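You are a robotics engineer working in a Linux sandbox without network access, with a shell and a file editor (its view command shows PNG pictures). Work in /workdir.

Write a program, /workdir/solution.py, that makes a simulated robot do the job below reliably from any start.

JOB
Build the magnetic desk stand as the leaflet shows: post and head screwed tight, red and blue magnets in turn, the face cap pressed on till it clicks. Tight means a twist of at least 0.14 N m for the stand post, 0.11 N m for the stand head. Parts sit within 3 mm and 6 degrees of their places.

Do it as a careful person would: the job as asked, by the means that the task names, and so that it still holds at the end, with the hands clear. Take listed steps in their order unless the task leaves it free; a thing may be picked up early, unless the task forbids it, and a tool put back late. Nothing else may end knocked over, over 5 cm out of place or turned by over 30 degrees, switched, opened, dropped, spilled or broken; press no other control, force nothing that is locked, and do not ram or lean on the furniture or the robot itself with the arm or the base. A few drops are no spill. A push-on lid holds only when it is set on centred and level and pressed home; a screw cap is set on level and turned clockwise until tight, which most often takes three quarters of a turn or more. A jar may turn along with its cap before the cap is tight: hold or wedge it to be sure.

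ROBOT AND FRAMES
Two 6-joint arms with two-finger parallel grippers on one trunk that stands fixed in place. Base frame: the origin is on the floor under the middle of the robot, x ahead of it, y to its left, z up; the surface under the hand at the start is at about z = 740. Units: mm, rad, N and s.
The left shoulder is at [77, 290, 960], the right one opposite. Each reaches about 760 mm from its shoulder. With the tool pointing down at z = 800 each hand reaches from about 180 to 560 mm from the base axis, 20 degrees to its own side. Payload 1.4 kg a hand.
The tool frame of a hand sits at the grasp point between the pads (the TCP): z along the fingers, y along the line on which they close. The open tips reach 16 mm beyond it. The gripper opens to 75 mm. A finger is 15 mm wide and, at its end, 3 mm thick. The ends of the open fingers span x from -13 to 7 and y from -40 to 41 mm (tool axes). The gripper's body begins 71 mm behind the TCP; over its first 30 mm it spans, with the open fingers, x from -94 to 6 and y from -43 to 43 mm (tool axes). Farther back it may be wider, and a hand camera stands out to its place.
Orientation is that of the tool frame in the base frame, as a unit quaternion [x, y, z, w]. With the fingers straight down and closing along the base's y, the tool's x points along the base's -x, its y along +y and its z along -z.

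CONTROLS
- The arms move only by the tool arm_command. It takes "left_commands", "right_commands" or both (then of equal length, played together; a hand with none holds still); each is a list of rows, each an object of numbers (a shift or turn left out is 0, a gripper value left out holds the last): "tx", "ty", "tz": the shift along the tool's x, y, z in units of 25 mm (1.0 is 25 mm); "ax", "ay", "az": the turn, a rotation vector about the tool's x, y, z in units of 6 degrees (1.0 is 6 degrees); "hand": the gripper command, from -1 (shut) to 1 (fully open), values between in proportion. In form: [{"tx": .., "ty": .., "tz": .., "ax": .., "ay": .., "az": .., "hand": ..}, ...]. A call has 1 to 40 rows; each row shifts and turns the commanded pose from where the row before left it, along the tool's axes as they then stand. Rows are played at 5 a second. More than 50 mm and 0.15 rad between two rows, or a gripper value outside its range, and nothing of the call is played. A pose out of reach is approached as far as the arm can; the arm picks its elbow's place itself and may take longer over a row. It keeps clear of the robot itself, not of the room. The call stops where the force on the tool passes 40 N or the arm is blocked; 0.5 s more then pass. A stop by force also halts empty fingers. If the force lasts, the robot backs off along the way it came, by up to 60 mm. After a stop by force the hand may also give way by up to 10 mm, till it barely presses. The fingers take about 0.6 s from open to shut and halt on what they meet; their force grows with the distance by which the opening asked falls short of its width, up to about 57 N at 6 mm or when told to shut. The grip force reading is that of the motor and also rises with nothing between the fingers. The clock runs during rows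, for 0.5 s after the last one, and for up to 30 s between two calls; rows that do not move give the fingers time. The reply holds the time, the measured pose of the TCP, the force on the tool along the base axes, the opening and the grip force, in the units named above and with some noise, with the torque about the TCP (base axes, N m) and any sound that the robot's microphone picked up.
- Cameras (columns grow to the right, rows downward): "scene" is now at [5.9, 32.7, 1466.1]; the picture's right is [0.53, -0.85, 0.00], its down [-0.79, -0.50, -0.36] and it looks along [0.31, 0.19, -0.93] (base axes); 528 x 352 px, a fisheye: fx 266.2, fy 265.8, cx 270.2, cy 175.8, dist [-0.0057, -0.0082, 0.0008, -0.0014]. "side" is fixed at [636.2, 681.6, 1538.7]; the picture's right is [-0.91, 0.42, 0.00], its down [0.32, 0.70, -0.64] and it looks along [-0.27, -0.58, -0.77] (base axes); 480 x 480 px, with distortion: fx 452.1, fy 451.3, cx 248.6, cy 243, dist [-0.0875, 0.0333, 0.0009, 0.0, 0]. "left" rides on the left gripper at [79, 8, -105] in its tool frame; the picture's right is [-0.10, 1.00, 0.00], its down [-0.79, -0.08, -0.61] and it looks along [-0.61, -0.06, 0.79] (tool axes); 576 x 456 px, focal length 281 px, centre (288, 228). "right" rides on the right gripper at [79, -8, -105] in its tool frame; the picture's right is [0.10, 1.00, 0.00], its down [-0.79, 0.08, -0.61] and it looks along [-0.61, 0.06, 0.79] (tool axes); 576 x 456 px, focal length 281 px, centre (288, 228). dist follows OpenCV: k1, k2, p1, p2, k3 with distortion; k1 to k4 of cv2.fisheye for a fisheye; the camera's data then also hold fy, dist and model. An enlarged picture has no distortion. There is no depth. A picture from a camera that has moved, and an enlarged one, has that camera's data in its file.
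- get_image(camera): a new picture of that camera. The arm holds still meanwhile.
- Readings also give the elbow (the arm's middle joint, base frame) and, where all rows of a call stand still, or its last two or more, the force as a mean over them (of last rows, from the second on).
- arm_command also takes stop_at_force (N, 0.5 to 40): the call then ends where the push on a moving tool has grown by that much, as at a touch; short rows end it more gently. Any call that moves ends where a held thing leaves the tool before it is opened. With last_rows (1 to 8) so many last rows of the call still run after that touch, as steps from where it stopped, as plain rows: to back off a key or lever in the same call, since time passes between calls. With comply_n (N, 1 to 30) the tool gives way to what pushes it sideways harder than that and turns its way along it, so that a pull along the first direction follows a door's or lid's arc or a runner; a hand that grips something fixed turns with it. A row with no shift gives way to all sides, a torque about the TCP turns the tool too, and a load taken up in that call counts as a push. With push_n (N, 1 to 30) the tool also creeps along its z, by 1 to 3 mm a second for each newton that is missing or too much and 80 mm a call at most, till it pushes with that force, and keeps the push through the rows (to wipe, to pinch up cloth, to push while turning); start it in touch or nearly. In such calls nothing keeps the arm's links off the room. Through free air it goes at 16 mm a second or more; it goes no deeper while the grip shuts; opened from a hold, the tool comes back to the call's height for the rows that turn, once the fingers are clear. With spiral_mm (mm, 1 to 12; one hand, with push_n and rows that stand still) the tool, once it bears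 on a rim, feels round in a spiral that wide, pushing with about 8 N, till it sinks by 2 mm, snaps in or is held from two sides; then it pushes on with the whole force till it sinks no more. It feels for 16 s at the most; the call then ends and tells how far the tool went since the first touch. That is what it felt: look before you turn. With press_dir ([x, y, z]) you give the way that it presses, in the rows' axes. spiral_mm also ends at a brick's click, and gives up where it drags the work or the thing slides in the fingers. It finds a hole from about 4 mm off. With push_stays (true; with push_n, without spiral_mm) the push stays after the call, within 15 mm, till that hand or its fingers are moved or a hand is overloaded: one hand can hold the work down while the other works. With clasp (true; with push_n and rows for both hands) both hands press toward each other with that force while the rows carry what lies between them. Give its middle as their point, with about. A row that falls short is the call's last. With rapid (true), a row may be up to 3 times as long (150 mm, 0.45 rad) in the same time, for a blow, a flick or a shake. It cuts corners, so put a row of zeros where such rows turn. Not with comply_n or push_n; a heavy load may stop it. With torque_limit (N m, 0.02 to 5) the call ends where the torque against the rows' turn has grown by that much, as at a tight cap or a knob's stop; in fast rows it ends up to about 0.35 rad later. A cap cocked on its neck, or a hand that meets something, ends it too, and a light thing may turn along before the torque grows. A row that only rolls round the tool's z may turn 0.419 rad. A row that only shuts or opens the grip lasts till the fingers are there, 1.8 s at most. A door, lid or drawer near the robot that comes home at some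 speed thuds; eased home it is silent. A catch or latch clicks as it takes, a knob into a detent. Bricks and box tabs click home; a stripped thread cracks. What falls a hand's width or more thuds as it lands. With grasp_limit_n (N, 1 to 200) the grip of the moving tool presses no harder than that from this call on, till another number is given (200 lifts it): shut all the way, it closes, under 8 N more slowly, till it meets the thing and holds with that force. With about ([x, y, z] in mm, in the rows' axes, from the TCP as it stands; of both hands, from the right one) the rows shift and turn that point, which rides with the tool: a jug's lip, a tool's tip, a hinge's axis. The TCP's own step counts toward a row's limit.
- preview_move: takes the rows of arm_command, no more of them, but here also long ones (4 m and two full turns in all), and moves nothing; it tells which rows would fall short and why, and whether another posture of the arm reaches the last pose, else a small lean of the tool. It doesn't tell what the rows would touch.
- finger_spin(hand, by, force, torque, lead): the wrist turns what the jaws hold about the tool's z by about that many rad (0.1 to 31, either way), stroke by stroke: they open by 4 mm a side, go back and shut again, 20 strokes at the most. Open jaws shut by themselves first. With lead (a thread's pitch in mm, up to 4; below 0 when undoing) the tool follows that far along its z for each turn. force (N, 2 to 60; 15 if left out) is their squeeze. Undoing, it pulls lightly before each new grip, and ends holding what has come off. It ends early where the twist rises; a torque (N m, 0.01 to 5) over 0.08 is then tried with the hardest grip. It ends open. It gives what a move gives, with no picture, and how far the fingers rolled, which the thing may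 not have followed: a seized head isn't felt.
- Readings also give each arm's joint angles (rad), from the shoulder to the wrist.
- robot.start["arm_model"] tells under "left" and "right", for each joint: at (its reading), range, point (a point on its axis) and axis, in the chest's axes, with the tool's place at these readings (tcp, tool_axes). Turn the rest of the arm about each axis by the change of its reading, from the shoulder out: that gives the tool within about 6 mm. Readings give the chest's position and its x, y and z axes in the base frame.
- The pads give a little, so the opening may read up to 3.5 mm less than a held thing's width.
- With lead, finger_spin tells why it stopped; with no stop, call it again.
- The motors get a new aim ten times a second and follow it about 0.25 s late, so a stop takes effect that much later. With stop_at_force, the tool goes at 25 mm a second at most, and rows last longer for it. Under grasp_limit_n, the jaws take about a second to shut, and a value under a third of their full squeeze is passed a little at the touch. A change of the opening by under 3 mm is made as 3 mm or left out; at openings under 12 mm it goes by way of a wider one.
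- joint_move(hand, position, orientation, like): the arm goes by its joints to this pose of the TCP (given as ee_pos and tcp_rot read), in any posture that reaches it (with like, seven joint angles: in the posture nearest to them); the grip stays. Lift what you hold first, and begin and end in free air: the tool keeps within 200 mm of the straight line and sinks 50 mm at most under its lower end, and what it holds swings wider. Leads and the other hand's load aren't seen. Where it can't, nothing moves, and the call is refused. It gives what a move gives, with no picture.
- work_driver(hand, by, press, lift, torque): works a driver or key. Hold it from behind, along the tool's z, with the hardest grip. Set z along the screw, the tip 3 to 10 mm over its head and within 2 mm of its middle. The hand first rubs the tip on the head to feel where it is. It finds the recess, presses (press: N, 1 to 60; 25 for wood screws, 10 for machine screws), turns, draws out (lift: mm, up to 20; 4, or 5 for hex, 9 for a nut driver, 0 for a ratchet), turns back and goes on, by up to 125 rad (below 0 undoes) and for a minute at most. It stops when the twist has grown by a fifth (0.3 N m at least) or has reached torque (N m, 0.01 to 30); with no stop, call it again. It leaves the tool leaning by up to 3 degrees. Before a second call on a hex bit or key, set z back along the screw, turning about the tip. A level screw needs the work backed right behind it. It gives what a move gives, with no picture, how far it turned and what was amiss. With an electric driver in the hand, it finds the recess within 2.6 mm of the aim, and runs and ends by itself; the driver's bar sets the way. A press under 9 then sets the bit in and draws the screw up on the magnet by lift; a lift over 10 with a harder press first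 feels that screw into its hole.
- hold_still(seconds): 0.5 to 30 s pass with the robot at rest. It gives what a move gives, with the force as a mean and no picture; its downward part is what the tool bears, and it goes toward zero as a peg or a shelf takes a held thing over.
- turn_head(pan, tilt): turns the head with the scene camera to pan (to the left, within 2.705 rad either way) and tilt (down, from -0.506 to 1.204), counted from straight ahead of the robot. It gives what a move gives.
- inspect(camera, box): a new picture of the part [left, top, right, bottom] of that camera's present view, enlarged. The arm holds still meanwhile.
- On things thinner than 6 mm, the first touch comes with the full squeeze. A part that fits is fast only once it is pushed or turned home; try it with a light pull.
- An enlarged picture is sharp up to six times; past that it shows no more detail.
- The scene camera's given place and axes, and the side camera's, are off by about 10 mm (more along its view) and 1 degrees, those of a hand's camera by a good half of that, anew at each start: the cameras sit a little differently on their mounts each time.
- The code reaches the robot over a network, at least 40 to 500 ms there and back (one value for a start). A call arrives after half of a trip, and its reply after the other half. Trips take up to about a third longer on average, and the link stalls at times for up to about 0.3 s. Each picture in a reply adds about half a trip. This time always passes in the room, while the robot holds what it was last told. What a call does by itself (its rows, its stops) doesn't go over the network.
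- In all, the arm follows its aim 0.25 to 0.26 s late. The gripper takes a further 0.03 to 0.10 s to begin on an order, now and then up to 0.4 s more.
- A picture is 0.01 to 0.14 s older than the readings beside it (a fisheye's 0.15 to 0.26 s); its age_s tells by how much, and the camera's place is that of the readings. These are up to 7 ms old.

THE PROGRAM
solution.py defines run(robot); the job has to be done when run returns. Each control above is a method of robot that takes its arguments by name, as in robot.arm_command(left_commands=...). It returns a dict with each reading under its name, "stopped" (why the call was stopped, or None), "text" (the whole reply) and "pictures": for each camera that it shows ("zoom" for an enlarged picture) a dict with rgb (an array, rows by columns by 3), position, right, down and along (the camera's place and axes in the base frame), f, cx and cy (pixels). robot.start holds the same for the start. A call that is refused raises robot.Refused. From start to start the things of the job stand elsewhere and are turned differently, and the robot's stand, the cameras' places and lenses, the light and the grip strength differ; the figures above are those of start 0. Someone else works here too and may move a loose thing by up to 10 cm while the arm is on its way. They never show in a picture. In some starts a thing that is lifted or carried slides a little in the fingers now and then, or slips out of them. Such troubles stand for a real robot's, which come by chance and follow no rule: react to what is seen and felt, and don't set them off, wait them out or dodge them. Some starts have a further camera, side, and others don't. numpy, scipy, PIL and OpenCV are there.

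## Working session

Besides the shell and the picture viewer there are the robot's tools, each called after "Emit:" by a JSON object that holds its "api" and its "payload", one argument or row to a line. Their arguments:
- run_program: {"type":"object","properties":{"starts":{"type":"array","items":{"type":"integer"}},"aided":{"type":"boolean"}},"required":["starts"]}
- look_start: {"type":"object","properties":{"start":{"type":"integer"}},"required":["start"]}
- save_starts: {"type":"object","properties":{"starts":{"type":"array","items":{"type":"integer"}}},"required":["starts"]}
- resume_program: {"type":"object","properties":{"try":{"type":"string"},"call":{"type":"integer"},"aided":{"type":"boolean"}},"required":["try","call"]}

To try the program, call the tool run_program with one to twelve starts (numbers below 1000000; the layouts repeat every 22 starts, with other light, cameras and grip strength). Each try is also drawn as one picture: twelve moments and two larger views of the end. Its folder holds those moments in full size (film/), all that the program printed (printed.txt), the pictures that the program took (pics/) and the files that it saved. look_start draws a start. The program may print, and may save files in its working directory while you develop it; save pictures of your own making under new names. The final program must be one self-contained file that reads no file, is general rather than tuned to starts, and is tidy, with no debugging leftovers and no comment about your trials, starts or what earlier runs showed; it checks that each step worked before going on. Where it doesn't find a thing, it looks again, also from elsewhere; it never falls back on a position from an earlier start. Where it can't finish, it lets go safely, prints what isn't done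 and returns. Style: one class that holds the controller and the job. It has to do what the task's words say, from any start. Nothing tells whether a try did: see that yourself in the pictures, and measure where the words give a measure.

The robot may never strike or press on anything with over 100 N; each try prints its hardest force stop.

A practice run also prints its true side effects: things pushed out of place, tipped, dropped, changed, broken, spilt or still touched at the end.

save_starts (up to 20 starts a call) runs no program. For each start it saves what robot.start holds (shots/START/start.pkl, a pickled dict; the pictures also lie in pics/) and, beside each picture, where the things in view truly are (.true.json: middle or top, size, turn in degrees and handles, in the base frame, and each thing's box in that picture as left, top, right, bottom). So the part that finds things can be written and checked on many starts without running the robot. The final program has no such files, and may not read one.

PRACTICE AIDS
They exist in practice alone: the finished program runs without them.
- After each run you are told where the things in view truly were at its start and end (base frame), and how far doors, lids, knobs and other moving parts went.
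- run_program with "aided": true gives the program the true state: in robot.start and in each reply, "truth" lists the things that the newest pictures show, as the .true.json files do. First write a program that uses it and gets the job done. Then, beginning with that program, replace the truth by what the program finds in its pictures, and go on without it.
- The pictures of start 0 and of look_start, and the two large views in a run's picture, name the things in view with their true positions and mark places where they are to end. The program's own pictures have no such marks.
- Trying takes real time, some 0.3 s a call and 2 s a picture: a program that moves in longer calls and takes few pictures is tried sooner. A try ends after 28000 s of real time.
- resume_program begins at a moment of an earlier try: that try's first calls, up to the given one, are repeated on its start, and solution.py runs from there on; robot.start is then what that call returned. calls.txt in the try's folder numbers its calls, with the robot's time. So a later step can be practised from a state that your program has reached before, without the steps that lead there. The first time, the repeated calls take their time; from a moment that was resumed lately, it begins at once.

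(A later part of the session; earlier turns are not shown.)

```bash
cd /workdir && cat src/20_arm.py src/25_find.py src/40_survey.py
```

```text
# ---------------------------------------------------------------- the arm

PLATFORM = hull(corners((-165, -480, 0), (162, 480, 860)))      # taken down to the floor: a hand would hook under it
BODY = [hull(corners((-300, -700, 0), (172, 700, 865))), prism(80, 0, 1005, 51, 300), prism(80, 0, 1005, 51, -300)]


def arm_base(hand):
    return np.array([60.0, 300.0 * SIDE[hand], 960.0])


def chain(hand, a):
    """The tool pose and the six joint axes (points, directions) at joint angles a."""
    base = arm_base(hand)
    R0 = rot_z(a[0])
    shoulder = base + 20 * R0[:, 0]
    elbow = shoulder + R0 @ rot_y(a[1]) @ (0, 0, UPPER_ARM)
    wrist = elbow + R0 @ rot_y(a[1] + a[2]) @ (-FOREARM[1], 0, FOREARM[0])
    R3 = R0 @ rot_y(a[1] + a[2] + a[3])
    knuckle = wrist + WRIST * R3[:, 2]
    R = R3 @ rot_x(-a[4]) @ rot_z(a[5])
    points = np.array([base, shoulder, elbow, wrist, knuckle, knuckle])
    axes = np.array([R0[:, 2], R0[:, 1], R0[:, 1], R0[:, 1], -R3[:, 0], R[:, 2]])
    return frame(knuckle + R @ TOOL, R), points, axes


def forward(hand, a):
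    return chain(hand, a)[0]


def jacobian(hand, a, point=None):
    """How a point on the tool shifts (mm) and the tool turns (rad) with each joint."""
    T, points, axes = chain(hand, a)
    return np.r_[np.cross(axes, (T[:3, 3] if point is None else point) - points).T, axes.T]


def backward(hand, T):
    """The joint angles for tool pose T; where the arm is too short, they stretch it."""
    R = T[:3, :3]
    w = T[:3, 3] - R @ TOOL - arm_base(hand)
    a0 = heading(w)
    local = rot_z(-a0) @ R
    a4 = math.asin(np.clip(local[1, 2], -1, 1))
    pitch = math.atan2(local[0, 2], local[2, 2]) % (2 * math.pi)
    a5 = heading((rot_y(pitch) @ rot_x(-a4)).T @ local[:, 0])
    out = math.hypot(w[0], w[1]) - 20 - WRIST * math.sin(pitch)
    up = w[2] - WRIST * math.cos(pitch)
    fore = math.hypot(*FOREARM)
    c = (out * out + up * up - UPPER_ARM ** 2 - fore ** 2) / (2 * UPPER_ARM * fore)
    c = min(max(c, -1.0), 1.0)
    bend = math.acos(c)
    a1 = math.atan2(out, up) - math.atan2(fore * math.sin(bend), UPPER_ARM + fore * c)
    a2 = bend + math.atan2(FOREARM[1], FOREARM[0])
    return np.array([a0, a1, a2, pitch - a1 - a2, a4, a5])


def levers(a):
    """How far out the wrist is from the shoulder, the elbow and the wrist's pitch joint."""
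    forearm = FOREARM[0] * math.sin(a[1] + a[2]) - FOREARM[1] * math.cos(a[1] + a[2])
    return np.cumsum([WRIST * math.sin(a[1] + a[2] + a[3]), forearm, UPPER_ARM * math.sin(a[1])])[::-1]


def sag(a, x):
    """How far the arm's own weight bends each joint beyond its reading."""
    return np.r_[0, x[11:14] * levers(a) / 500, 0, 0]


def burden(a):
    """By what factor the arm's own weight changes each joint's friction."""
    return np.r_[1, 0.24 + abs(levers(a)[0]) / 500, 1, 1, 1, 1]


def arm_balls(hand, a, width):
    """Balls in the tool frame that cover the gripper, the wrist and the forearm."""
    T, points, axes = chain(hand, a)
    balls = [(*(points[4] + out * axes[4]), 36) for out in (45, 72)]
    balls += [(*p, 42) for p in np.linspace(points[3], points[2], 6)]
    return np.r_[gripper_balls(round(width)), moved_balls(inverse(T), np.array(balls))]


def body_room(hand, a, width):
    """The room between the gripper and the robot's own body, of which the robot keeps it clear."""
    return clearance(moved_balls(forward(hand, a), gripper_balls(round(width))), BODY)


def true_pose(hand, a, x):
    """The tool pose at read angles a, given the arm's errors x: base, joint zeros, sag and hand."""
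    T = forward(hand, a + x[5:11] + sag(a, x))
    return nudged(shifted(turned(T, rot_exp((x[3], x[4], 0)), arm_base(hand)), x[:3]), x[14:20])


def tool_axes(yaw, pitch):
    """The tool with its pads closing level, facing along yaw, its tips leaning forward by pitch."""
    return rot_z(yaw) @ np.diag([-1.0, 1.0, -1.0]) @ rot_y(-pitch)


# ---------------------------------------------------------------- finding things in a wide view

def resting(kind, R):
    """The pose of a part turned by R that lies on the plane z = 0 with its middle over the origin."""
    points = part_balls(kind)[:, :3]
    x, y, _ = R @ (0, 0, points[:, 2].max() / 2)
    return frame((-x, -y, -(points @ R.T)[:, 2].min()), R)


@functools.lru_cache(maxsize=None)
def rests(kind):
    """The poses in which a part may lie: the upright ones, and those on its side or askew."""
    def around(count, degrees, tilt=0.0, spin=0):
        return [resting(kind, rot_z(k * degrees / count * DEG) @ rot_y(tilt * DEG) @ rot_z(spin * DEG))
                for k in range(count)]

    upright = around(*{"foot": (12, 180), "ballast": (18, 180), "head": (4, 60)}.get(kind, (1, 0)))
    if kind == "head":
        return upright, around(12, 360, 36.5) + around(12, 360, 36.5, 30) + around(6, 360, 16) + around(6, 360, 16, 30)
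    askew = {"foot": (0, 0), "ballast": (18, 180, 90), "post": (48, 360, 90), "cover": (8, 360, 14),
             "cap": (8, 360, 16)}
    return upright, around(*askew.get(kind, (9, 180, 90)))


def middle_of(kind, T):
    return apply(T, (0, 0, part_balls(kind)[:, 2].max() / 2))


def distance(kind, A, B):
    return np.linalg.norm(middle_of(kind, A) - middle_of(kind, B))


def rated(view, kind, fit):
    """A fit, marked down where other things have the same edges."""
    T, info, share = fit
    if kind == "post" and tilt_of(T) > 60 * DEG:        # any long edge could pass for its side, but not for its ends
        share = math.sqrt(share * fit_shape(view, POST_ENDS, T, (T, spread(*[0.5] * 6)), (4, 3, 2))[2])
    if SHAPES[kind] is MAGNET:
        inside = silhouette(view, part_points(kind, T))
        areas = {colour: np.count_nonzero(colour_mask(view, colour) & inside) for colour in ("red", "blue")}
        share *= areas[kind] == max(areas.values())
    return T, info, share


def colour_mask(view, colour):
    low, high, least = COLOURS[colour]
    a, b = view["lab"][..., 1], view["lab"][..., 2]
    hue = np.degrees(np.arctan2(b, a))
    return (((hue - low) % 360 < high - low) & (np.hypot(a, b) > least)).astype(np.uint8)


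def silhouette(view, points):
    mask = np.zeros(view["lab"].shape[:2], np.uint8)
    return cv2.fillConvexPoly(mask, cv2.convexHull(project(view, points).clip(-1e4, 1e4).astype(np.int32)), 1)


def blurred(mask, sigma):
    return cv2.GaussianBlur(mask.astype(np.float32), (0, 0), sigma)


def patches(mask, pixel):
    """Where a colour covers more than a few small parts could."""
    return grown((blurred(mask, 22 / pixel) > 0.22).astype(np.uint8), 14 / pixel)


def colour_spots(mask, radius):
    """The middles of round patches of about that radius (px), the fullest first."""
    fill = blurred(mask, 0.6 * radius)
    spots = []
    while fill.max() > 0.35 and len(spots) < 12:
        spots.append(cv2.minMaxLoc(fill)[3])
        cv2.circle(fill, spots[-1], int(1.75 * radius), 0, -1)
    return spots


def mat_outline(view):
    """The green mat's pose, roughly, from its patch of colour."""
    _, labels, stats, _ = cv2.connectedComponentsWithStats(colour_mask(view, "mat"))
    if len(stats) < 2:
        raise Trouble("the pallet is not seen")
    mask = labels == 1 + np.argmax(stats[1:, cv2.CC_STAT_AREA])
    rim = cv2.convexHull(np.argwhere(mask)[:, ::-1])[:, 0]
    middle, size, degrees = cv2.minAreaRect(on_level(view, rim, MAT)[:, :2].astype(np.float32))
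    if np.abs(np.sort(size) / 2 / PALLET - 1).max() > 0.2:
        raise Trouble("the pallet is not seen")
    return frame((*middle, MAT), rot_z(wrap((degrees + 90 * (size[0] > size[1])) * DEG, math.pi))), mask


def unbent(picture, pose):
    """A fisheye picture as a plain view."""
    height, width = picture["rgb"].shape[:2]
    lens = np.array([[picture["f"], 0, picture["cx"]], [0, picture.get("fy", picture["f"]), picture["cy"]], [0, 0, 1]])
    plain = np.array([[picture["f"], 0, width], [0, picture["f"], height], [0, 0, 1]])
    grid = cv2.fisheye.initUndistortRectifyMap(lens, np.array(picture["dist"], float), np.eye(3), plain,
                                               (2 * width, 2 * height), cv2.CV_32FC1)
    rgb = cv2.remap(picture["rgb"], *grid, cv2.INTER_LINEAR)
    return make_view({"rgb": rgb, "f": picture["f"], "cx": width, "cy": height}, pose), np.dstack(grid)


def stitched(pictures, pose, points):
    """Enlarged pictures from one standpoint, joined into one view that shows the points."""
    f = 1.15 * np.linalg.norm(points.mean(0) - pose[:3, 3])
    px = project({"pose": pose, "f": f, "centre": np.zeros(2)}, points)
    centre, size = -px.min(0), tuple(np.ptp(px, axis=0).astype(int))
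    total, weight = 0, 1e-6
    for picture in pictures:
        scale = f / picture["f"]
        shift = centre - 0.5 - scale * (np.array([picture["cx"], picture["cy"]]) - 0.5)
        warp = np.c_[scale * np.eye(2), shift]
        inside = np.pad(np.ones(np.subtract(picture["rgb"].shape[:2], 4), np.uint8), 2)
        share = cv2.warpAffine(cv2.distanceTransform(inside, cv2.DIST_C, 3), warp, size)[..., None] ** 2
        total = total + share * cv2.warpAffine(picture["rgb"], warp, size, flags=cv2.INTER_CUBIC)
        weight = weight + share
    return make_view({"rgb": (total / weight).round().astype(np.uint8), "f": f, "cx": centre[0], "cy": centre[1]}, pose)

    # ------------------------------------------------------------ taking stock

    def level_under(self, points):
        """The height of what lies under each point: the table, the mat or the stand."""
        points = np.asarray(points, float)
        on_pallet = np.all(np.abs(apply(inverse(self.pallet), points)[..., :2]) < PALLET, axis=-1)
        level = np.where(on_pallet, MAT, TABLE)
        for part in self.parts:
            if part["built"] and part["kind"] in DECKS:
                radius, height = DECKS[part["kind"]]
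                over = np.linalg.norm((points - part["pose"][:3, 3])[..., :2], axis=-1) < radius
                level = np.where(over & (points[..., 2] > part["pose"][2, 3]), part["pose"][2, 3] + height, level)
        return level

    def overview(self):
        """A sharp view of the pallet and the table around it through the head's camera."""
        self.withdraw()
        self.robot.turn_head(pan=0.0, tilt=1.0)
        self.now = self.robot.hold_still(seconds=0.5)
        whole = self.robot.get_image(camera="scene")["pictures"]["scene"]
        rough, source = unbent(whole, self.given_pose(whole))
        pallet, _ = mat_outline(rough)
        pictures = []
        for y in (-310, 0, 310):
            px = project(rough, apply(pallet, corners((-215, y - 175, -12), (280, y + 175, -12)))).astype(np.float32)
            px = cv2.remap(source, px[None], None, cv2.INTER_LINEAR, borderMode=cv2.BORDER_REPLICATE)[0]
            px = px.clip(0, self.optics["scene"][1])
            pictures.append(self.zoom("scene", np.r_[px.min(0), px.max(0)]))
        region = apply(pallet, corners((-215, -480, -12), (280, 480, -12)))
        view = stitched(pictures, self.given_pose(pictures[0]), region)

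        pallet, mask = mat_outline(view)
        patch = {**view, "lab": 50 * blurred(np.dstack([mask] * 3), 1.0)}
        prior = pallet, spread(30, 30, 30, 3, 3, 3)
        seen, _, share = fit_shape(patch, MAT_SHAPE, pallet, prior, (20, 12, 8, 5, 3, 2))
        if share < 0.5:
            raise Trouble("the pallet is not seen")
        if self.pallet is None:
            self.pallet = frame((*pallet[:2, 3], MAT), rot_z(heading(seen[:3, 0])))
        view["pose"] = self.pallet @ inverse(seen) @ view["pose"]
        return view

    def find_bench(self, view):
        poses = [self.pallet @ frame((215, 30, -12), rot_z(a * DEG)) for a in np.arange(-16, 17, 1.0)]
        fits = [fit_shape(view, LEAFLET, shifted(T, shift), (shifted(T, shift), spread(9, 9, 1, 0.5, 3, 2)))
                for T, shift in scan_shape(view, LEAFLET, poses, lattice((60, 170, 0), 4), 3, 5)]
        leaflet, _, share = max(fits, key=lambda fit: fit[2])
        boxes = (((-210, -900, -300), (700, 900, -12)), ((-PALLET[0], -PALLET[1], -12), (*PALLET, 0)))
        self.bench = [hull(apply(self.pallet, corners(*box))) for box in boxes]
        self.bench += [prism(4, MAT, MAT + 11, *apply(self.pallet, peg)[:2]) for peg in PEGS]
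        self.leaflet = apply(leaflet if share > 0.4 else poses[16], LEAFLET_BULK)
        self.bench.append(hull(self.leaflet))

    def by_colour(self, view, kind, pixel, ignored):
        """Fits of a coloured part at each patch of its colour."""
        fits = []
        for px in colour_spots(colour_mask(view, kind) & (1 - ignored), part_balls(kind)[:, 0].max() / pixel)[:6]:
            ray = view["pose"][:3, 3] + np.outer(np.arange(0, 1400, 1.0), sight(view, px))
            point = ray[np.argmax(ray[:, 2] < self.level_under(ray) + 6)] - 6 * UP
            poses = [shifted(T, point) for T in sum(rests(kind), [])]
            fits.append(find_shape(view, SHAPES[kind], poses, 3, spread(4, 4, 1, 2, 2, 20), slack=1))
        return fits

    def by_edges(self, view, kind, poses, pixel, ignored):
        """Fits of a part where the edges of some of its poses match best, anywhere on or around the pallet."""
        for rim in RIMS if kind == "post" else ():
            ignored = ignored | silhouette(view, apply(self.pallet, rim))
        shape, maps = SHAPES[kind], edge_maps(view, 2) * (1 - ignored)
        places = apply(self.pallet, lattice(REGION, 3 * pixel) + (35, 0, 40))
        places = np.r_[places, (places + 200 * UP)[self.level_under(places + 200 * UP) > self.level_under(places)]]
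        places[:, 2] = self.level_under(places)
        px = project(view, places + 10 * UP).astype(int)
        shown = (px >= 0).all(1) & (px < ignored.shape[::-1]).all(1)
        side = int(70 / pixel)
        density = np.sort([cv2.blur(m, (side, side)) for m in maps[::2]], 0)
        busy = (density[3] > 0.035) | (density[5] > 0.25) & (kind == "post")     # a post's edges run mostly one way
        places = places[shown][busy[px[shown, 1], px[shown, 0]]]
        cells, guesses = np.round((places - MAT * UP) / 110) @ (1, 100, 10000), []
        for cell in np.unique(cells):
            middle = places[cells == cell].mean(0)
            guesses += best_shifts({**view, "screens": []}, maps, shape, [shifted(T, middle) for T in poses],
                                   places[cells == cell] - middle, 20 / pixel, 2)
        poses = [shifted(T, shift) for _, T, shift in sorted(guesses, key=lambda g: -g[0])[:12 * STOCK[kind]]]
        fits = [fit_shape(view, shape, T, (T, spread(6, 6, 4, 6, 6, 15)), (7, 5, 4, 3, 2, 2)) for T in poses]
        return [rated(view, kind, fit) for fit in fits]

    def credible(self, view, kind, T, ignored):
        """Whether a fit lies where a part could, shows for the most part, and has not proved false twice."""
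        middle = middle_of(kind, T)
        px = np.clip(project(view, middle).astype(int)[::-1], 0, np.subtract(ignored.shape, 1))
        near = np.all(np.abs(apply(inverse(self.pallet), middle) - (35, 0, 0))[:2] < np.add(REGION[:2], 10))
        shown, whole = (len(seen_edges(v, SHAPES[kind], T)[0]) for v in (view, {**view, "screens": []}))
        misses = sum(distance(kind, T, p["pose"]) < 15 for p in self.misses if p["kind"] == kind)
        return near and not ignored[tuple(px)] and shown > 0.45 * whole and misses < 2

    def spot(self, view, kind, count, pixel, ignored):
        """Up to count poses at which a wide view shows a part of this kind, outside the ignored pixels."""
        def best(fits, least):
            found = []
            for T, _, share in sorted(fits, key=lambda fit: -fit[2]):
                apart = [distance(kind, T, P) for P in found]
                apart += [distance(kind, T, p["pose"]) / 2 for p in self.built(kind)]
                if share > least and min(apart, default=99) > 9 and self.credible(view, kind, T, ignored):
                    found.append(T)
            return found[:count]

        if kind in COLOURS:
            return best(self.by_colour(view, kind, pixel, ignored), 0.3)
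        upright, askew = rests(kind)
        fits = self.by_edges(view, kind, upright, pixel, ignored)
        if sum(not self.on_stand(T) for T in best(fits, CLEAR_SHARE[kind])) < count:
            fits += self.by_edges(view, kind, askew, pixel, ignored)
        return best(fits, 0.75 * CLEAR_SHARE[kind])

    def take_stock(self, view):
        """Note where the loose parts lie that a wide view shows. Those it does not show keep their last places."""
        middle = on_level(view, np.array(view["lab"].shape[1::-1]) / 2, MAT)
        pixel = np.linalg.norm(middle - view["pose"][:3, 3]) / view["f"]
        gaudy = np.max([colour_mask(view, colour) for colour in ("red", "blue", "ring")], 0)
        blank = (view["lab"][..., 0] < 0.5).astype(np.uint8)
        ignored = silhouette(view, self.leaflet) | patches(gaudy, pixel) | grown(blank, 4)
        for part in self.parts:
            if part["built"] and part["kind"] in COLOURS:
                ignored |= grown(silhouette(view, part_points(part["kind"], part["pose"])), 4 / pixel)
        self.screened(view, *self.loose())
        for kind, count in STOCK.items():
            count -= len(self.built(kind))
            poses = self.spot(view, kind, count, pixel, ignored) if count else []
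            unseen = [p for p in self.loose(kind) if all(distance(kind, T, p["pose"]) > 25 for T in poses)]
            self.parts = [p for p in self.parts if p["built"] or p["kind"] != kind]
            charted = kind in COLOURS and "hand" not in view    # the head's camera places these more truly than an arm
            found = [dict(kind=kind, pose=self.settled(view, kind, T), built=False, charted=charted) for T in poses]
            self.parts += (found + unseen)[:count]
            for T in poses if kind in ("foot", "cover", "head", "cap") else ():
                ignored |= silhouette(view, part_points(kind, T))

    def loose(self, kind=None):
        return [p for p in self.parts if not p["built"] and kind in (None, p["kind"])]

    def built(self, kind=None):
        return [p for p in self.parts if p["built"] and kind in (None, p["kind"])]

    def settled(self, view, kind, T):
        """A pose that was seen, made level if it nearly is, and moved along the line of sight till the part rests."""
        ray = middle_of(kind, T) - view["pose"][:3, 3]
        for axis in range(3 if kind == "ballast" else 1):
            if abs(T[2, 2 - axis]) > math.cos(7 * DEG):
                T = turned(T, rot_between(T[:3, 2 - axis] * np.sign(T[2, 2 - axis]), UP), middle_of(kind, T))
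        if kind != "ballast" and abs(T[2, 2]) < math.sin(12 * DEG):
            T = turned(T, rot_between(T[:3, 2], T[:3, 2] * (1, 1, 0)), middle_of(kind, T))
        points = part_points(kind, T)
        inward = 5 * unit((middle_of(kind, T) - points) * (1, 1, 0))
        gap = (points[:, 2] - self.level_under(points + inward + 4 * UP)).min()
        ray[2] = min(ray[2], -0.6 * math.hypot(*ray[:2]))
        return shifted(T, -ray * gap / ray[2]) if abs(gap) < 14 else T

    def survey(self):
        """Find the stand and the loose parts with the head's camera."""
        view = self.overview()
        if self.foot:
            with contextlib.suppress(Trouble):      # the hand's camera checks it again before it is touched
                self.see_stand(view, self.foot, 110)
        else:
            self.find_bench(view)
        self.take_stock(view)
        if not self.foot:
            if not self.loose("foot"):
                raise Trouble("the foot is not seen")
            self.foot = self.loose("foot")[0]
            self.foot["built"] = True

    def search(self, kind):
        """Look for a part that the head's camera does not show, through the hands' cameras."""
        behind = self.foot["pose"][:3, 3] + (70, 0, 0)
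        looks = [(behind, hand, swing * SIDE[hand]) for swing in (-20, -50) for hand in SIDE]
        for x, y in ((130, -220), (130, 220), (-80, 0), (-80, -250), (-80, 250), (130, -400), (130, 400)):
            looks.append((apply(self.pallet, (x, y, 0)), "left" if y > 0 else "right", 0))
        for place, hand, swing in sorted(looks, key=lambda look: look[1] not in self.out):
            a = self.stance(hand, place, 320, swing * DEG, 0)
            if a is not None:
                self.travel(hand, a, width=75)
                self.take_stock(self.look(hand, place[None], 140))
                if self.loose(kind):
                    return
        raise Trouble("no %s is found" % kind)
```

```bash
cd /workdir && cat src/30_ctrl.py
```

```text
class DeskStandJob:
    def __init__(self, robot):
        self.robot = robot
        self.now = robot.start
        self.aim = {hand: self.angles(hand) for hand in SIDE}
        self.waypoint = dict(self.aim)                          # where each arm last stood in free air
        self.rounding = {hand: np.eye(4) for hand in SIDE}      # what rounding the rows has added to the aim
        self.lag = {hand: DEAD_BAND.copy() for hand in SIDE}
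        self.doubt = {hand: AIM_DOUBT.copy() for hand in SIDE}
        self.kick = {hand: np.array([KICK, KICK]) for hand in SIDE}
        self.errors = {hand: np.zeros(len(ARM_SPREAD)) for hand in SIDE}
        self.sightings = {hand: [] for hand in SIDE}
        self.lens = {hand: inverse(self.read_pose(hand)) @ self.given_pose(robot.start["pictures"][hand])
                     for hand in SIDE}
        self.optics = {name: (p["f"], np.array(p["rgb"].shape[1::-1], float))
                       for name, p in robot.start["pictures"].items()}
        self.out = set(SIDE)        # the hands that are not parked
        self.held = None            # the part in a hand; its "grasp" is its pose in the tool frame
        self.parts = []             # each with its "kind", its "pose" and whether it is "built" in
        self.foot = None
        self.pallet = None
        self.leaflet = None
        self.bench = []             # the solids of the table, the pallet and the leaflet
        self.mishaps = []           # the tool's poses at which something went wrong
        self.misses = []            # the parts that were not where they seemed to be
        self.brace = np.zeros(3)    # the moment with which a hand keeps the stand flat while it screws
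        self.clicked = False

    # ------------------------------------------------------------ readings

    def read_pose(self, hand):
        return frame(self.now[hand + "_ee_pos"], Rotation.from_quat(self.now[hand + "_tcp_rot"]).as_matrix())

    @staticmethod
    def given_pose(picture):
        u, _, v = np.linalg.svd(np.array([picture["right"], picture["down"], picture["along"]], float).T)
        return frame(picture["position"], u @ v)

    def angles(self, hand):
        """The joint angles, made finer with the tool's pose, since all readings are rounded."""
        q, s = self.now[hand + "_joint angles"], SIDE[hand]
        a = np.array([-s * q[0], q[1], q[3], q[4], s * (q[5] - math.pi / 2), -s * q[6]])
        T, read = forward(hand, a), self.read_pose(hand)
        weight = np.r_[[1 / 0.08] * 3, [1 / 0.001] * 3]
        J = jacobian(hand, a) * weight[:, None]
        miss = np.r_[read[:3, 3] - T[:3, 3], rot_log(read[:3, :3] @ T[:3, :3].T)] * weight
        return a + np.linalg.solve(J.T @ J + np.eye(6) / 0.0006 ** 2, J.T @ miss)

    def tool(self, hand, a=None):
        return true_pose(hand, self.angles(hand) if a is None else a, self.errors[hand])

    def opening(self, hand):
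        return self.now[hand + "_gripper_width"]

    # ------------------------------------------------------------ joint angles for a pose

    def solve(self, hand, T):
        """The angles to be read when the tool truly stands at T. They may lie beyond the joints' ranges."""
        x = self.errors[hand]
        bare = T @ inverse(nudged(np.eye(4), x[14:20]))
        a = backward(hand, turned(shifted(bare, -x[:3]), rot_exp((-x[3], -x[4], 0)), arm_base(hand)))
        return a - x[5:11] - sag(a - x[5:11], x)

    @staticmethod
    def within_reach(hand, a, margin, width=75):
        """Whether the arm can take these angles, and rise a little from there with its elbow still."""
        return (np.all(a > JOINT_LOW + margin) and np.all(a < JOINT_HIGH - margin) and
                all(body_room(hand, a + rise * np.array([0, -1, 0, 0.6, 0, 0]), width) > 0 for rise in (0, 0.2)))

    def above(self, hand, T, point, height):
        """Angles that hold a point of the tool above where T has it, with the elbow already as at T."""
        a = self.solve(hand, T)
        if np.any(a < JOINT_LOW - 0.08) or np.any(a > JOINT_HIGH + 0.08):
            raise Trouble("the place is out of reach")
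        return self.solve_with(hand, shifted(T, height * UP), point, ELBOW_STILL, a.clip(JOINT_LOW, JOINT_HIGH))

    def solve_with(self, hand, T, point, free, a=None, slide=False):
        """Angles near a that put a point of the tool where T has it, and the rest near T, by the free joints.

        With slide, the shoulder is to do the last part of the way later."""
        a = self.angles(hand) if a is None else a.copy()
        start = a.copy()
        moving = free | (SHOULDER & slide)
        weight = np.r_[10, 10, 10, 150, 150, 150]
        for _ in range(4):
            now = self.tool(hand, a)
            here = apply(now, point)
            miss = np.r_[apply(T, point) - here, rot_log(T[:3, :3] @ now[:3, :3].T)]
            J = jacobian(hand, a + self.errors[hand][5:11], here)[:, moving]
            a[moving] += np.linalg.lstsq(J * weight[:, None], miss * weight, rcond=None)[0]
        return np.clip(np.where(free, a, start), JOINT_LOW, JOINT_HIGH)

    # ------------------------------------------------------------ moving

    def play(self, hand, aims, width=None, rest=0, **options):
        """Lead the motors through a list of joint aims, one row each unless a step is too long."""
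        rows, last = [], self.aim[hand]
        for aim in aims:
            for n in itertools.count(1):
                poses = [forward(hand, last + (aim - last) * k / n) for k in range(n + 1)]
                steps = np.array([offset(A, B) for A, B in zip(poses, poses[1:])])
                if np.all(np.linalg.norm(steps.reshape(-1, 2, 3), axis=2) < (45, 0.14)):
                    break
            for A, B in zip(poses, poses[1:]):
                row = (offset(A @ self.rounding[hand], B) / ROW_GRAIN).round() * ROW_GRAIN
                self.rounding[hand] = nudged(np.eye(4), offset(B, nudged(A @ self.rounding[hand], row)))
                rows.append(dict(zip(("tx", "ty", "tz", "ax", "ay", "az"), map(float, row / ROW_UNITS))))
            last = aim
        rows += [{"tx": 0.0} for _ in range(rest)]
        if width is not None:
            rows[0]["hand"] = float(np.clip(width / 37.55 - 1, -1, 1))
        self.aim[hand] = last
        for first in range(0, len(rows), 40):
            self.now = self.robot.arm_command(**{hand + "_commands": rows[first:first + 40]}, **options)
            self.clicked |= any(sound in self.now["text"].partition("heard:")[2] for sound in ("snap", "click"))
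            if self.now["stopped"] or "out of reach" in self.now["text"]:
                for each in SIDE if self.now["stopped"] else [hand]:        # a stop resets the aims of both arms
                    self.aim[each], self.rounding[each] = self.angles(each), np.eye(4)
                    self.doubt[each] = AIM_DOUBT * (4 if each == hand else 1)
                raise Trouble("the arm did not get there: " + (self.now["stopped"] or "out of reach"))

    def steer(self, hand, goal, free=ALL_JOINTS, pace=30.0, width=None, touching=False):
        """Take the free joints to goal. Friction keeps each behind its aim, so aim ahead by that lag."""
        start = self.angles(hand)
        step = np.where(free & (np.abs(goal - start) > 0.2 * DEAD_BAND), goal - start, 0)
        rows = math.ceil(max(np.abs(step * (450, 450, 400, 300, 250, 250)).max() / pace, 1))
        path, still = np.linspace(start, start + step, rows + 1), self.slack(hand)
        self.play(hand, [np.where(step == 0, still, self.lead(hand, a, np.sign(step))) for a in path], width, rest=3)
        moved = self.angles(hand) - start
        if not touching and np.abs(moved).max() > 2 * DEG:
            self.note_lag(hand, np.sign(step) * (moved * np.sign(step) > 2 * DEG))

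    def lead(self, hand, a, way):
        """The aim at which the joints, moving that way, come to angles a."""
        return a + way * self.lag[hand] * burden(a) - DROOP

    def note_lag(self, hand, way):
        """The motors' aim cannot be read. Correct it and the joints' lags by where a free move has ended."""
        a, moved, doubt = self.angles(hand), way != 0, self.doubt[hand] + AIM_DOUBT / 2000
        miss = (self.lead(hand, a, way) - self.aim[hand]) * moved
        if np.abs(miss[4:]).max() > 1.5 * DEG:      # the robot has bent the way to keep clear of itself
            doubt[:6, :6] += 9 * AIM_DOUBT[:6, :6]
        rates = np.linalg.inv(jacobian(hand, self.aim[hand], np.array([400.0, 0, 850])))
        H = np.c_[rates, -np.diag(way * burden(a))][moved]
        expected = H @ doubt @ H.T + np.diag(SCATTER[moved] ** 2)
        limit = 2 * np.sqrt(np.diag(expected))
        gain = doubt @ H.T @ np.linalg.inv(expected)
        change = gain @ np.clip(miss[moved], -limit, limit)
        self.aim[hand] = self.aim[hand] + rates @ change[:6]
        self.lag[hand] += change[6:]
        self.doubt[hand] = doubt - gain @ H @ doubt

    def slack(self, hand):
        """The aims at which the joints stay where they are and push nothing."""
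        return np.r_[self.aim[hand][0], (self.angles(hand) - DROOP)[1:]]

    def trim(self, hand, T, point, within=0.3, rise=None):
        """Line a point of the tool up with T by short pulses, which move a sticking joint less than a steady pull.

        The height is set to within rise mm; without rise the point is put on the shoulder's arc through its goal."""
        free = WRIST_JOINTS | (SHOULDER & (rise is not None))
        enough = np.array([1, (rise or 1) / 450, 1, within / 240, within / 170, 0.6 * DEG])
        for _ in range(12):
            start = self.angles(hand)
            step = self.solve_with(hand, T, point, free) - start
            if abs(step[1]) < enough[1]:
                step = self.solve_with(hand, shifted(T, self.height_over(hand, T, point) * UP * free[1]), point,
                                       WRIST_JOINTS, slide=True) - start
            way = np.sign(step) * (np.abs(step) > enough)
            if not way.any():
                return
            want = np.minimum(np.abs(step), np.where(SHOULDER, 0.5, 1) * DEG)
            rest, side = self.slack(hand), ((way > 0).astype(int), np.arange(6))
            pulse = way * burden(start) * (self.kick[hand][side] + want / KICK_GAIN)
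            self.play(hand, [rest + pulse, rest], rest=2)
            moved = self.angles(hand) - start
            short = np.abs(way) * want - way * moved
            self.kick[hand][side] = np.clip(self.kick[hand][side] + 0.45 * short / KICK_GAIN, 0.4 * KICK, 2 * KICK)
            crept = LIFTING_JOINTS & (way == 0) & (np.abs(moved) > 0.2 * DEG)
            sprung = WRIST_JOINTS & (np.abs(pulse) > 3.2 * DEG) & (way * moved < 0.15 * DEG)
            if crept.any() or sprung.any():     # the aim that pulls this joint is not where it was thought
                self.doubt[hand] += AIM_DOUBT / (8 if sprung.any() else 20)
                self.note_lag(hand, np.sign(moved) * crept - way * sprung)
        if np.abs(step[:5]).max() > 1.1 * DEG or abs(step[1]) > enough[1] + 0.4 * DEG:
            self.doubt[hand] += 4 * AIM_DOUBT
            raise Trouble("the hand cannot be lined up")

    def height_over(self, hand, T, point):
        return (apply(self.tool(hand), point) - apply(T, point))[2]

    def glide(self, hand, T, point, pace=8.0, touching=False):
        """A short move up or down with the elbow kept still."""
        self.steer(hand, self.solve_with(hand, T, point, ELBOW_STILL), ELBOW_STILL, pace, touching=touching)

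    def sink(self, hand, depth):
        """Lower the tool by the shoulder alone, so that the other joints stay as they were trimmed."""
        a = self.angles(hand)
        self.steer(hand, a - SHOULDER * depth / jacobian(hand, a)[2, 1], SHOULDER, 3, touching=True)

    @staticmethod
    def pressing(hand, a, point, force, moment=0 * UP):
        """The extra aim with which the joints push a point with a force (N) and turn it with a moment (N m)."""
        return np.r_[force / 1000, moment] @ jacobian(hand, a, point) / STIFFNESS

    def wiggle(self, hand, T, point, depth):
        """Lean lightly on a held part and shove it to and fro over T, harder and harder, till it has sunk by depth."""
        start = self.tool(hand)
        here = apply(start, point)
        toward = heading(apply(T, point) - here)
        for force in np.arange(1.5, 4.4, 0.4):
            a = self.solve_with(hand, shifted(T, (self.height_over(hand, T, point) - 4) * UP), point, ELBOW_STILL)
            shoves = [rot_z(toward + turn * DEG) @ (force, 0, 0) for turn in (0, 180, 60, 240, 120, 300)]
            pushes, aim = np.repeat([0 * UP, *shoves, 0 * UP], 2, 0) - 2.5 * UP, self.lead(hand, a, SHOULDER)
            self.play(hand, [aim + self.pressing(hand, a, here, push) for push in pushes], rest=1)
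            if self.height_over(hand, start, point) < -depth:
                return

    def set_jaws(self, hand, width, squeeze=200):
        self.play(hand, [self.slack(hand)], width, rest=6 if width == 0 else 3, grasp_limit_n=squeeze)

    # ------------------------------------------------------------ room to move

    def obstacles(self, but=()):
        solids = list(self.bench)
        for part in self.parts:
            if part is not self.held and not any(part is p for p in but):
                solids += placed(SHAPES[part["kind"]]["solids"], part["pose"])
        return solids

    def travel(self, hand, goal, width=None):
        """Go to far joint angles, over whatever is in the way and no higher."""
        for other in self.out - {hand}:
            self.park(other)
        self.out.add(hand)
        load = moved_balls(self.held["grasp"], part_balls(self.held["kind"])) if self.held else np.zeros((0, 4))
        solids, start, widest = self.obstacles(), self.angles(hand), max(width or 0, self.opening(hand))

        def room(a):
            balls = moved_balls(self.tool(hand, a), np.r_[arm_balls(hand, a, widest), load])
            return min(clearance(balls, solids), body_room(hand, a, widest) + 10)

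        def plumb(a, z):
            T = self.tool(hand, a)
            return np.clip(self.solve(hand, shifted(T, (z - T[2, 3]) * UP)), JOINT_LOW + 0.06, JOINT_HIGH - 0.06)

        def swung(a, z):
            for _ in range(60):
                lack = z - self.tool(hand, a)[2, 3]
                if lack < 2:
                    break
                joint = 1 if body_room(hand, a, widest) > 30 and a[1] > -0.4 or a[2] < 1.2 else 2
                a = np.clip(a + min(lack / 400, 0.04) * (np.eye(6)[3] - np.eye(6)[joint]), JOINT_LOW, JOINT_HIGH - 0.06)
            return a

        def shortfall(a, b, least):
            return max(least - min(room(c) for c in np.linspace(a, b, int(np.abs(b - a).max() / 0.025) + 2)), 0)

        def climb(a, z):
            climbs = [(shortfall(a, b, min(room(a) - 2, 12)), b) for b in (swung(a, z), plumb(a, z))]
            return min(climbs, key=lambda c: c[0])

        ways, level = [], max(self.tool(hand, a)[2, 3] for a in (start, goal))
        for z in level + np.arange(0, 300, 15):
            (leaving, up), (arriving, over) = climb(start, z), climb(goal, z)
            crossing = shortfall(up, over, 15)
            ways.append((leaving + crossing + arriving, up, over))
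            if not crossing:
                break
        _, up, over = min(ways, key=lambda way: way[0])
        for a, b, pace in ((start, up, 25), (up, over, 25 if self.held else 40), (over, goal, 20)):
            if np.abs(b - a).max() > 0.3 * DEG:
                self.steer(hand, b, pace=pace, width=width if b is not up else None)
            self.waypoint[hand] = b

    def park(self, hand):
        others, self.out = self.out - {hand}, {hand}
        self.travel(hand, backward(hand, frame((208, 476 * SIDE[hand], 980), tool_axes(SIDE[hand] * 50 * DEG, 0))))
        self.out = others

    # ------------------------------------------------------------ cameras

    def zoom(self, camera, box):
        return self.robot.inspect(camera=camera, box=[int(round(b)) for b in box])["pictures"]["zoom"]

    def look(self, hand, points, margin):
        """An enlarged view of some points, with margin mm around them, through the hand's camera."""
        f, size = self.optics[hand]
        camera = {"pose": self.tool(hand) @ self.lens[hand], "f": f, "centre": size / 2}
        px = project(camera, points)
        pad = margin * f / np.linalg.norm(np.mean(points, 0) - camera["pose"][:3, 3])
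        low, high = np.clip(px.min(0) - pad, 0, size), np.clip(px.max(0) + pad, 0, size)
        half = size / 2 * np.clip(((high - low) / size).max(), 1 / 6, 1)
        middle = np.clip((low + high) / 2, half, size - half)
        view = make_view(self.zoom(hand, np.r_[middle - half, middle + half]), self.tool(hand) @ self.lens[hand])
        view["hand"], view["angles"] = hand, self.angles(hand)
        return view

    def screened(self, view, *but):
        """The view, knowing what hides what: the fingers and all parts but those named."""
        view["screens"] = []
        if "hand" in view:
            tool = self.tool(view["hand"])
            view["screens"] += placed(finger_solids(self.opening(view["hand"])), tool)
        for part in self.parts:
            if not any(part is p for p in but):
                pose = tool @ part["grasp"] if part is self.held else part["pose"]
                view["screens"] += placed(SHAPES[part["kind"]]["solids"], pose)
        return view

    # ------------------------------------------------------------ calibration

    def learn(self, view, seen, info, known, doubt):
        """Correct the arm's errors with a part that was seen at one pose and is known to be at another."""
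        hand = view["hand"]
        weight = loosened(info, np.linalg.inv(spread(*doubt)))
        in_tool = inverse(self.tool(hand, view["angles"])) @ seen
        self.sightings[hand].append((view["angles"], in_tool, known, np.linalg.cholesky(weight).T))

        def misses(y):
            out = [W @ offset(known, true_pose(hand, a, y * ARM_SPREAD) @ rel)
                   for a, rel, known, W in self.sightings[hand]]
            return np.concatenate([m / (1 + m @ m / 20) ** 0.25 for m in out] + [y])

        self.errors[hand] = ARM_SPREAD * least_squares(misses, self.errors[hand] / ARM_SPREAD, method="lm", ftol=1e-3).x
        view["pose"] = self.tool(hand) @ self.lens[hand]
        return self.tool(hand) @ in_tool

    def stance(self, hand, point, far, swing, pitch):
        """Angles at which the hand's camera looks at a point from that far, or None."""
        yaw = heading(point - arm_base(hand)) + swing
        for more in np.arange(0, 30, 5) * DEG:
            camera = frame(R=tool_axes(yaw, pitch + more)) @ self.lens[hand]
            T = frame(point - camera[:3, 3] - far * camera[:3, 2], tool_axes(yaw, pitch + more))
            for _ in range(12):
                balls = moved_balls(T, arm_balls(hand, self.solve(hand, T), 60))
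                if clearance(balls, self.obstacles()) > (25 if self.sightings[hand] else 50):
                    break
                T = shifted(T, 10 * UP)
            if self.within_reach(hand, self.solve(hand, T), 0.15):
                return self.solve(hand, T)
        return None

    def free_spots(self, hand, radius):
        """Places on the mat with the room around each, those handy for the hand first."""
        spots = apply(self.pallet, lattice((PALLET[0] - radius - 8, PALLET[1] - radius - 8, 0), 20))
        apart = [np.linalg.norm((spots[:, None] - part_points(p["kind"], p["pose"]))[..., :2], axis=2).min(1)
                 for p in self.parts if p is not self.held]
        apart.append(np.hypot(*(spots - self.foot["pose"][:3, 3])[:, :2].T) - 50)
        apart += [np.hypot(*(spots - apply(self.pallet, peg))[:, :2].T) - 5 for peg in PEGS]
        room = np.min(apart, 0) - radius
        reach = np.hypot(*(spots - arm_base(hand))[:, :2].T)
        order = np.argsort(np.abs(reach - 400) / 10 - np.minimum(room, 45))
        return [spots[i] for i in order if room[i] > 15]

    def find_fingers(self, hand):
        """Find where the camera sits on its gripper, from the fingertips seen against the mat."""
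        for spot in self.free_spots(hand, 40)[::5][:5]:
            a = self.stance(hand, spot, 230, 0, 0)
            if a is None:
                continue
            self.travel(hand, a, width=56)
            self.set_jaws(hand, 56)
            tool, shape = self.tool(hand), finger_shape(self.opening(hand))
            view = self.look(hand, apply(tool, np.vstack(shape["lines"])), 12)
            T, _, share = find_shape(view, shape, [tool], 16, spread(6, 6, 6, 0.6, 0.6, 0.6), deep=12)
            if share > 0.8:
                self.lens[hand] = inverse(T) @ view["pose"]
                return
        raise Trouble("the %s camera does not show its fingertips" % hand)

    def calibrate(self, hand):
        """Learn how the arm's true pose differs from its readings, by looking at the foot from several sides."""
        self.sightings[hand], self.errors[hand], stood = [], 0 * ARM_SPREAD, self.foot["pose"][:3, 3]
        self.find_fingers(hand)
        self.sight_foot(hand)
        self.survey()
        if np.linalg.norm(self.foot["pose"][:3, 3] - stood) > 4:
            raise Trouble("the foot has been moved")

    def place_platform(self):
        """The head's camera may have put all things some way off. The arms tell where the robot is among them."""
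        T = frame((260, 0, 780), tool_axes(0, 0))
        ahead = np.mean([(self.tool(hand, backward(hand, T)) - T)[0, 3] for hand in SIDE])
        self.bench += placed([PLATFORM], frame((ahead, 0, 0)))

    def sight_foot(self, hand):
        foot, known = self.foot, self.foot["pose"]
        points = part_points("foot", known)
        for far, swing, pitch, doubt in STANCES:
            a = self.stance(hand, known[:3, 3] + 15 * UP, far, swing * DEG, pitch * DEG)
            if a is None:
                continue
            self.travel(hand, a, width=75)
            doubt = doubt if self.sightings[hand] else 60
            view = self.screened(self.look(hand, points, doubt), foot)
            seen, info, share = find_shape(view, SHAPES["foot"], [known], doubt, spread(doubt, doubt, doubt, 5, 5, 5),
                                           deep=doubt / 3)
            if share > 0.4:
                self.learn(view, seen, info, known, SIGHTING)
        if len(self.sightings[hand]) < 4:
            raise Trouble("the %s camera does not show the foot" % hand)
```

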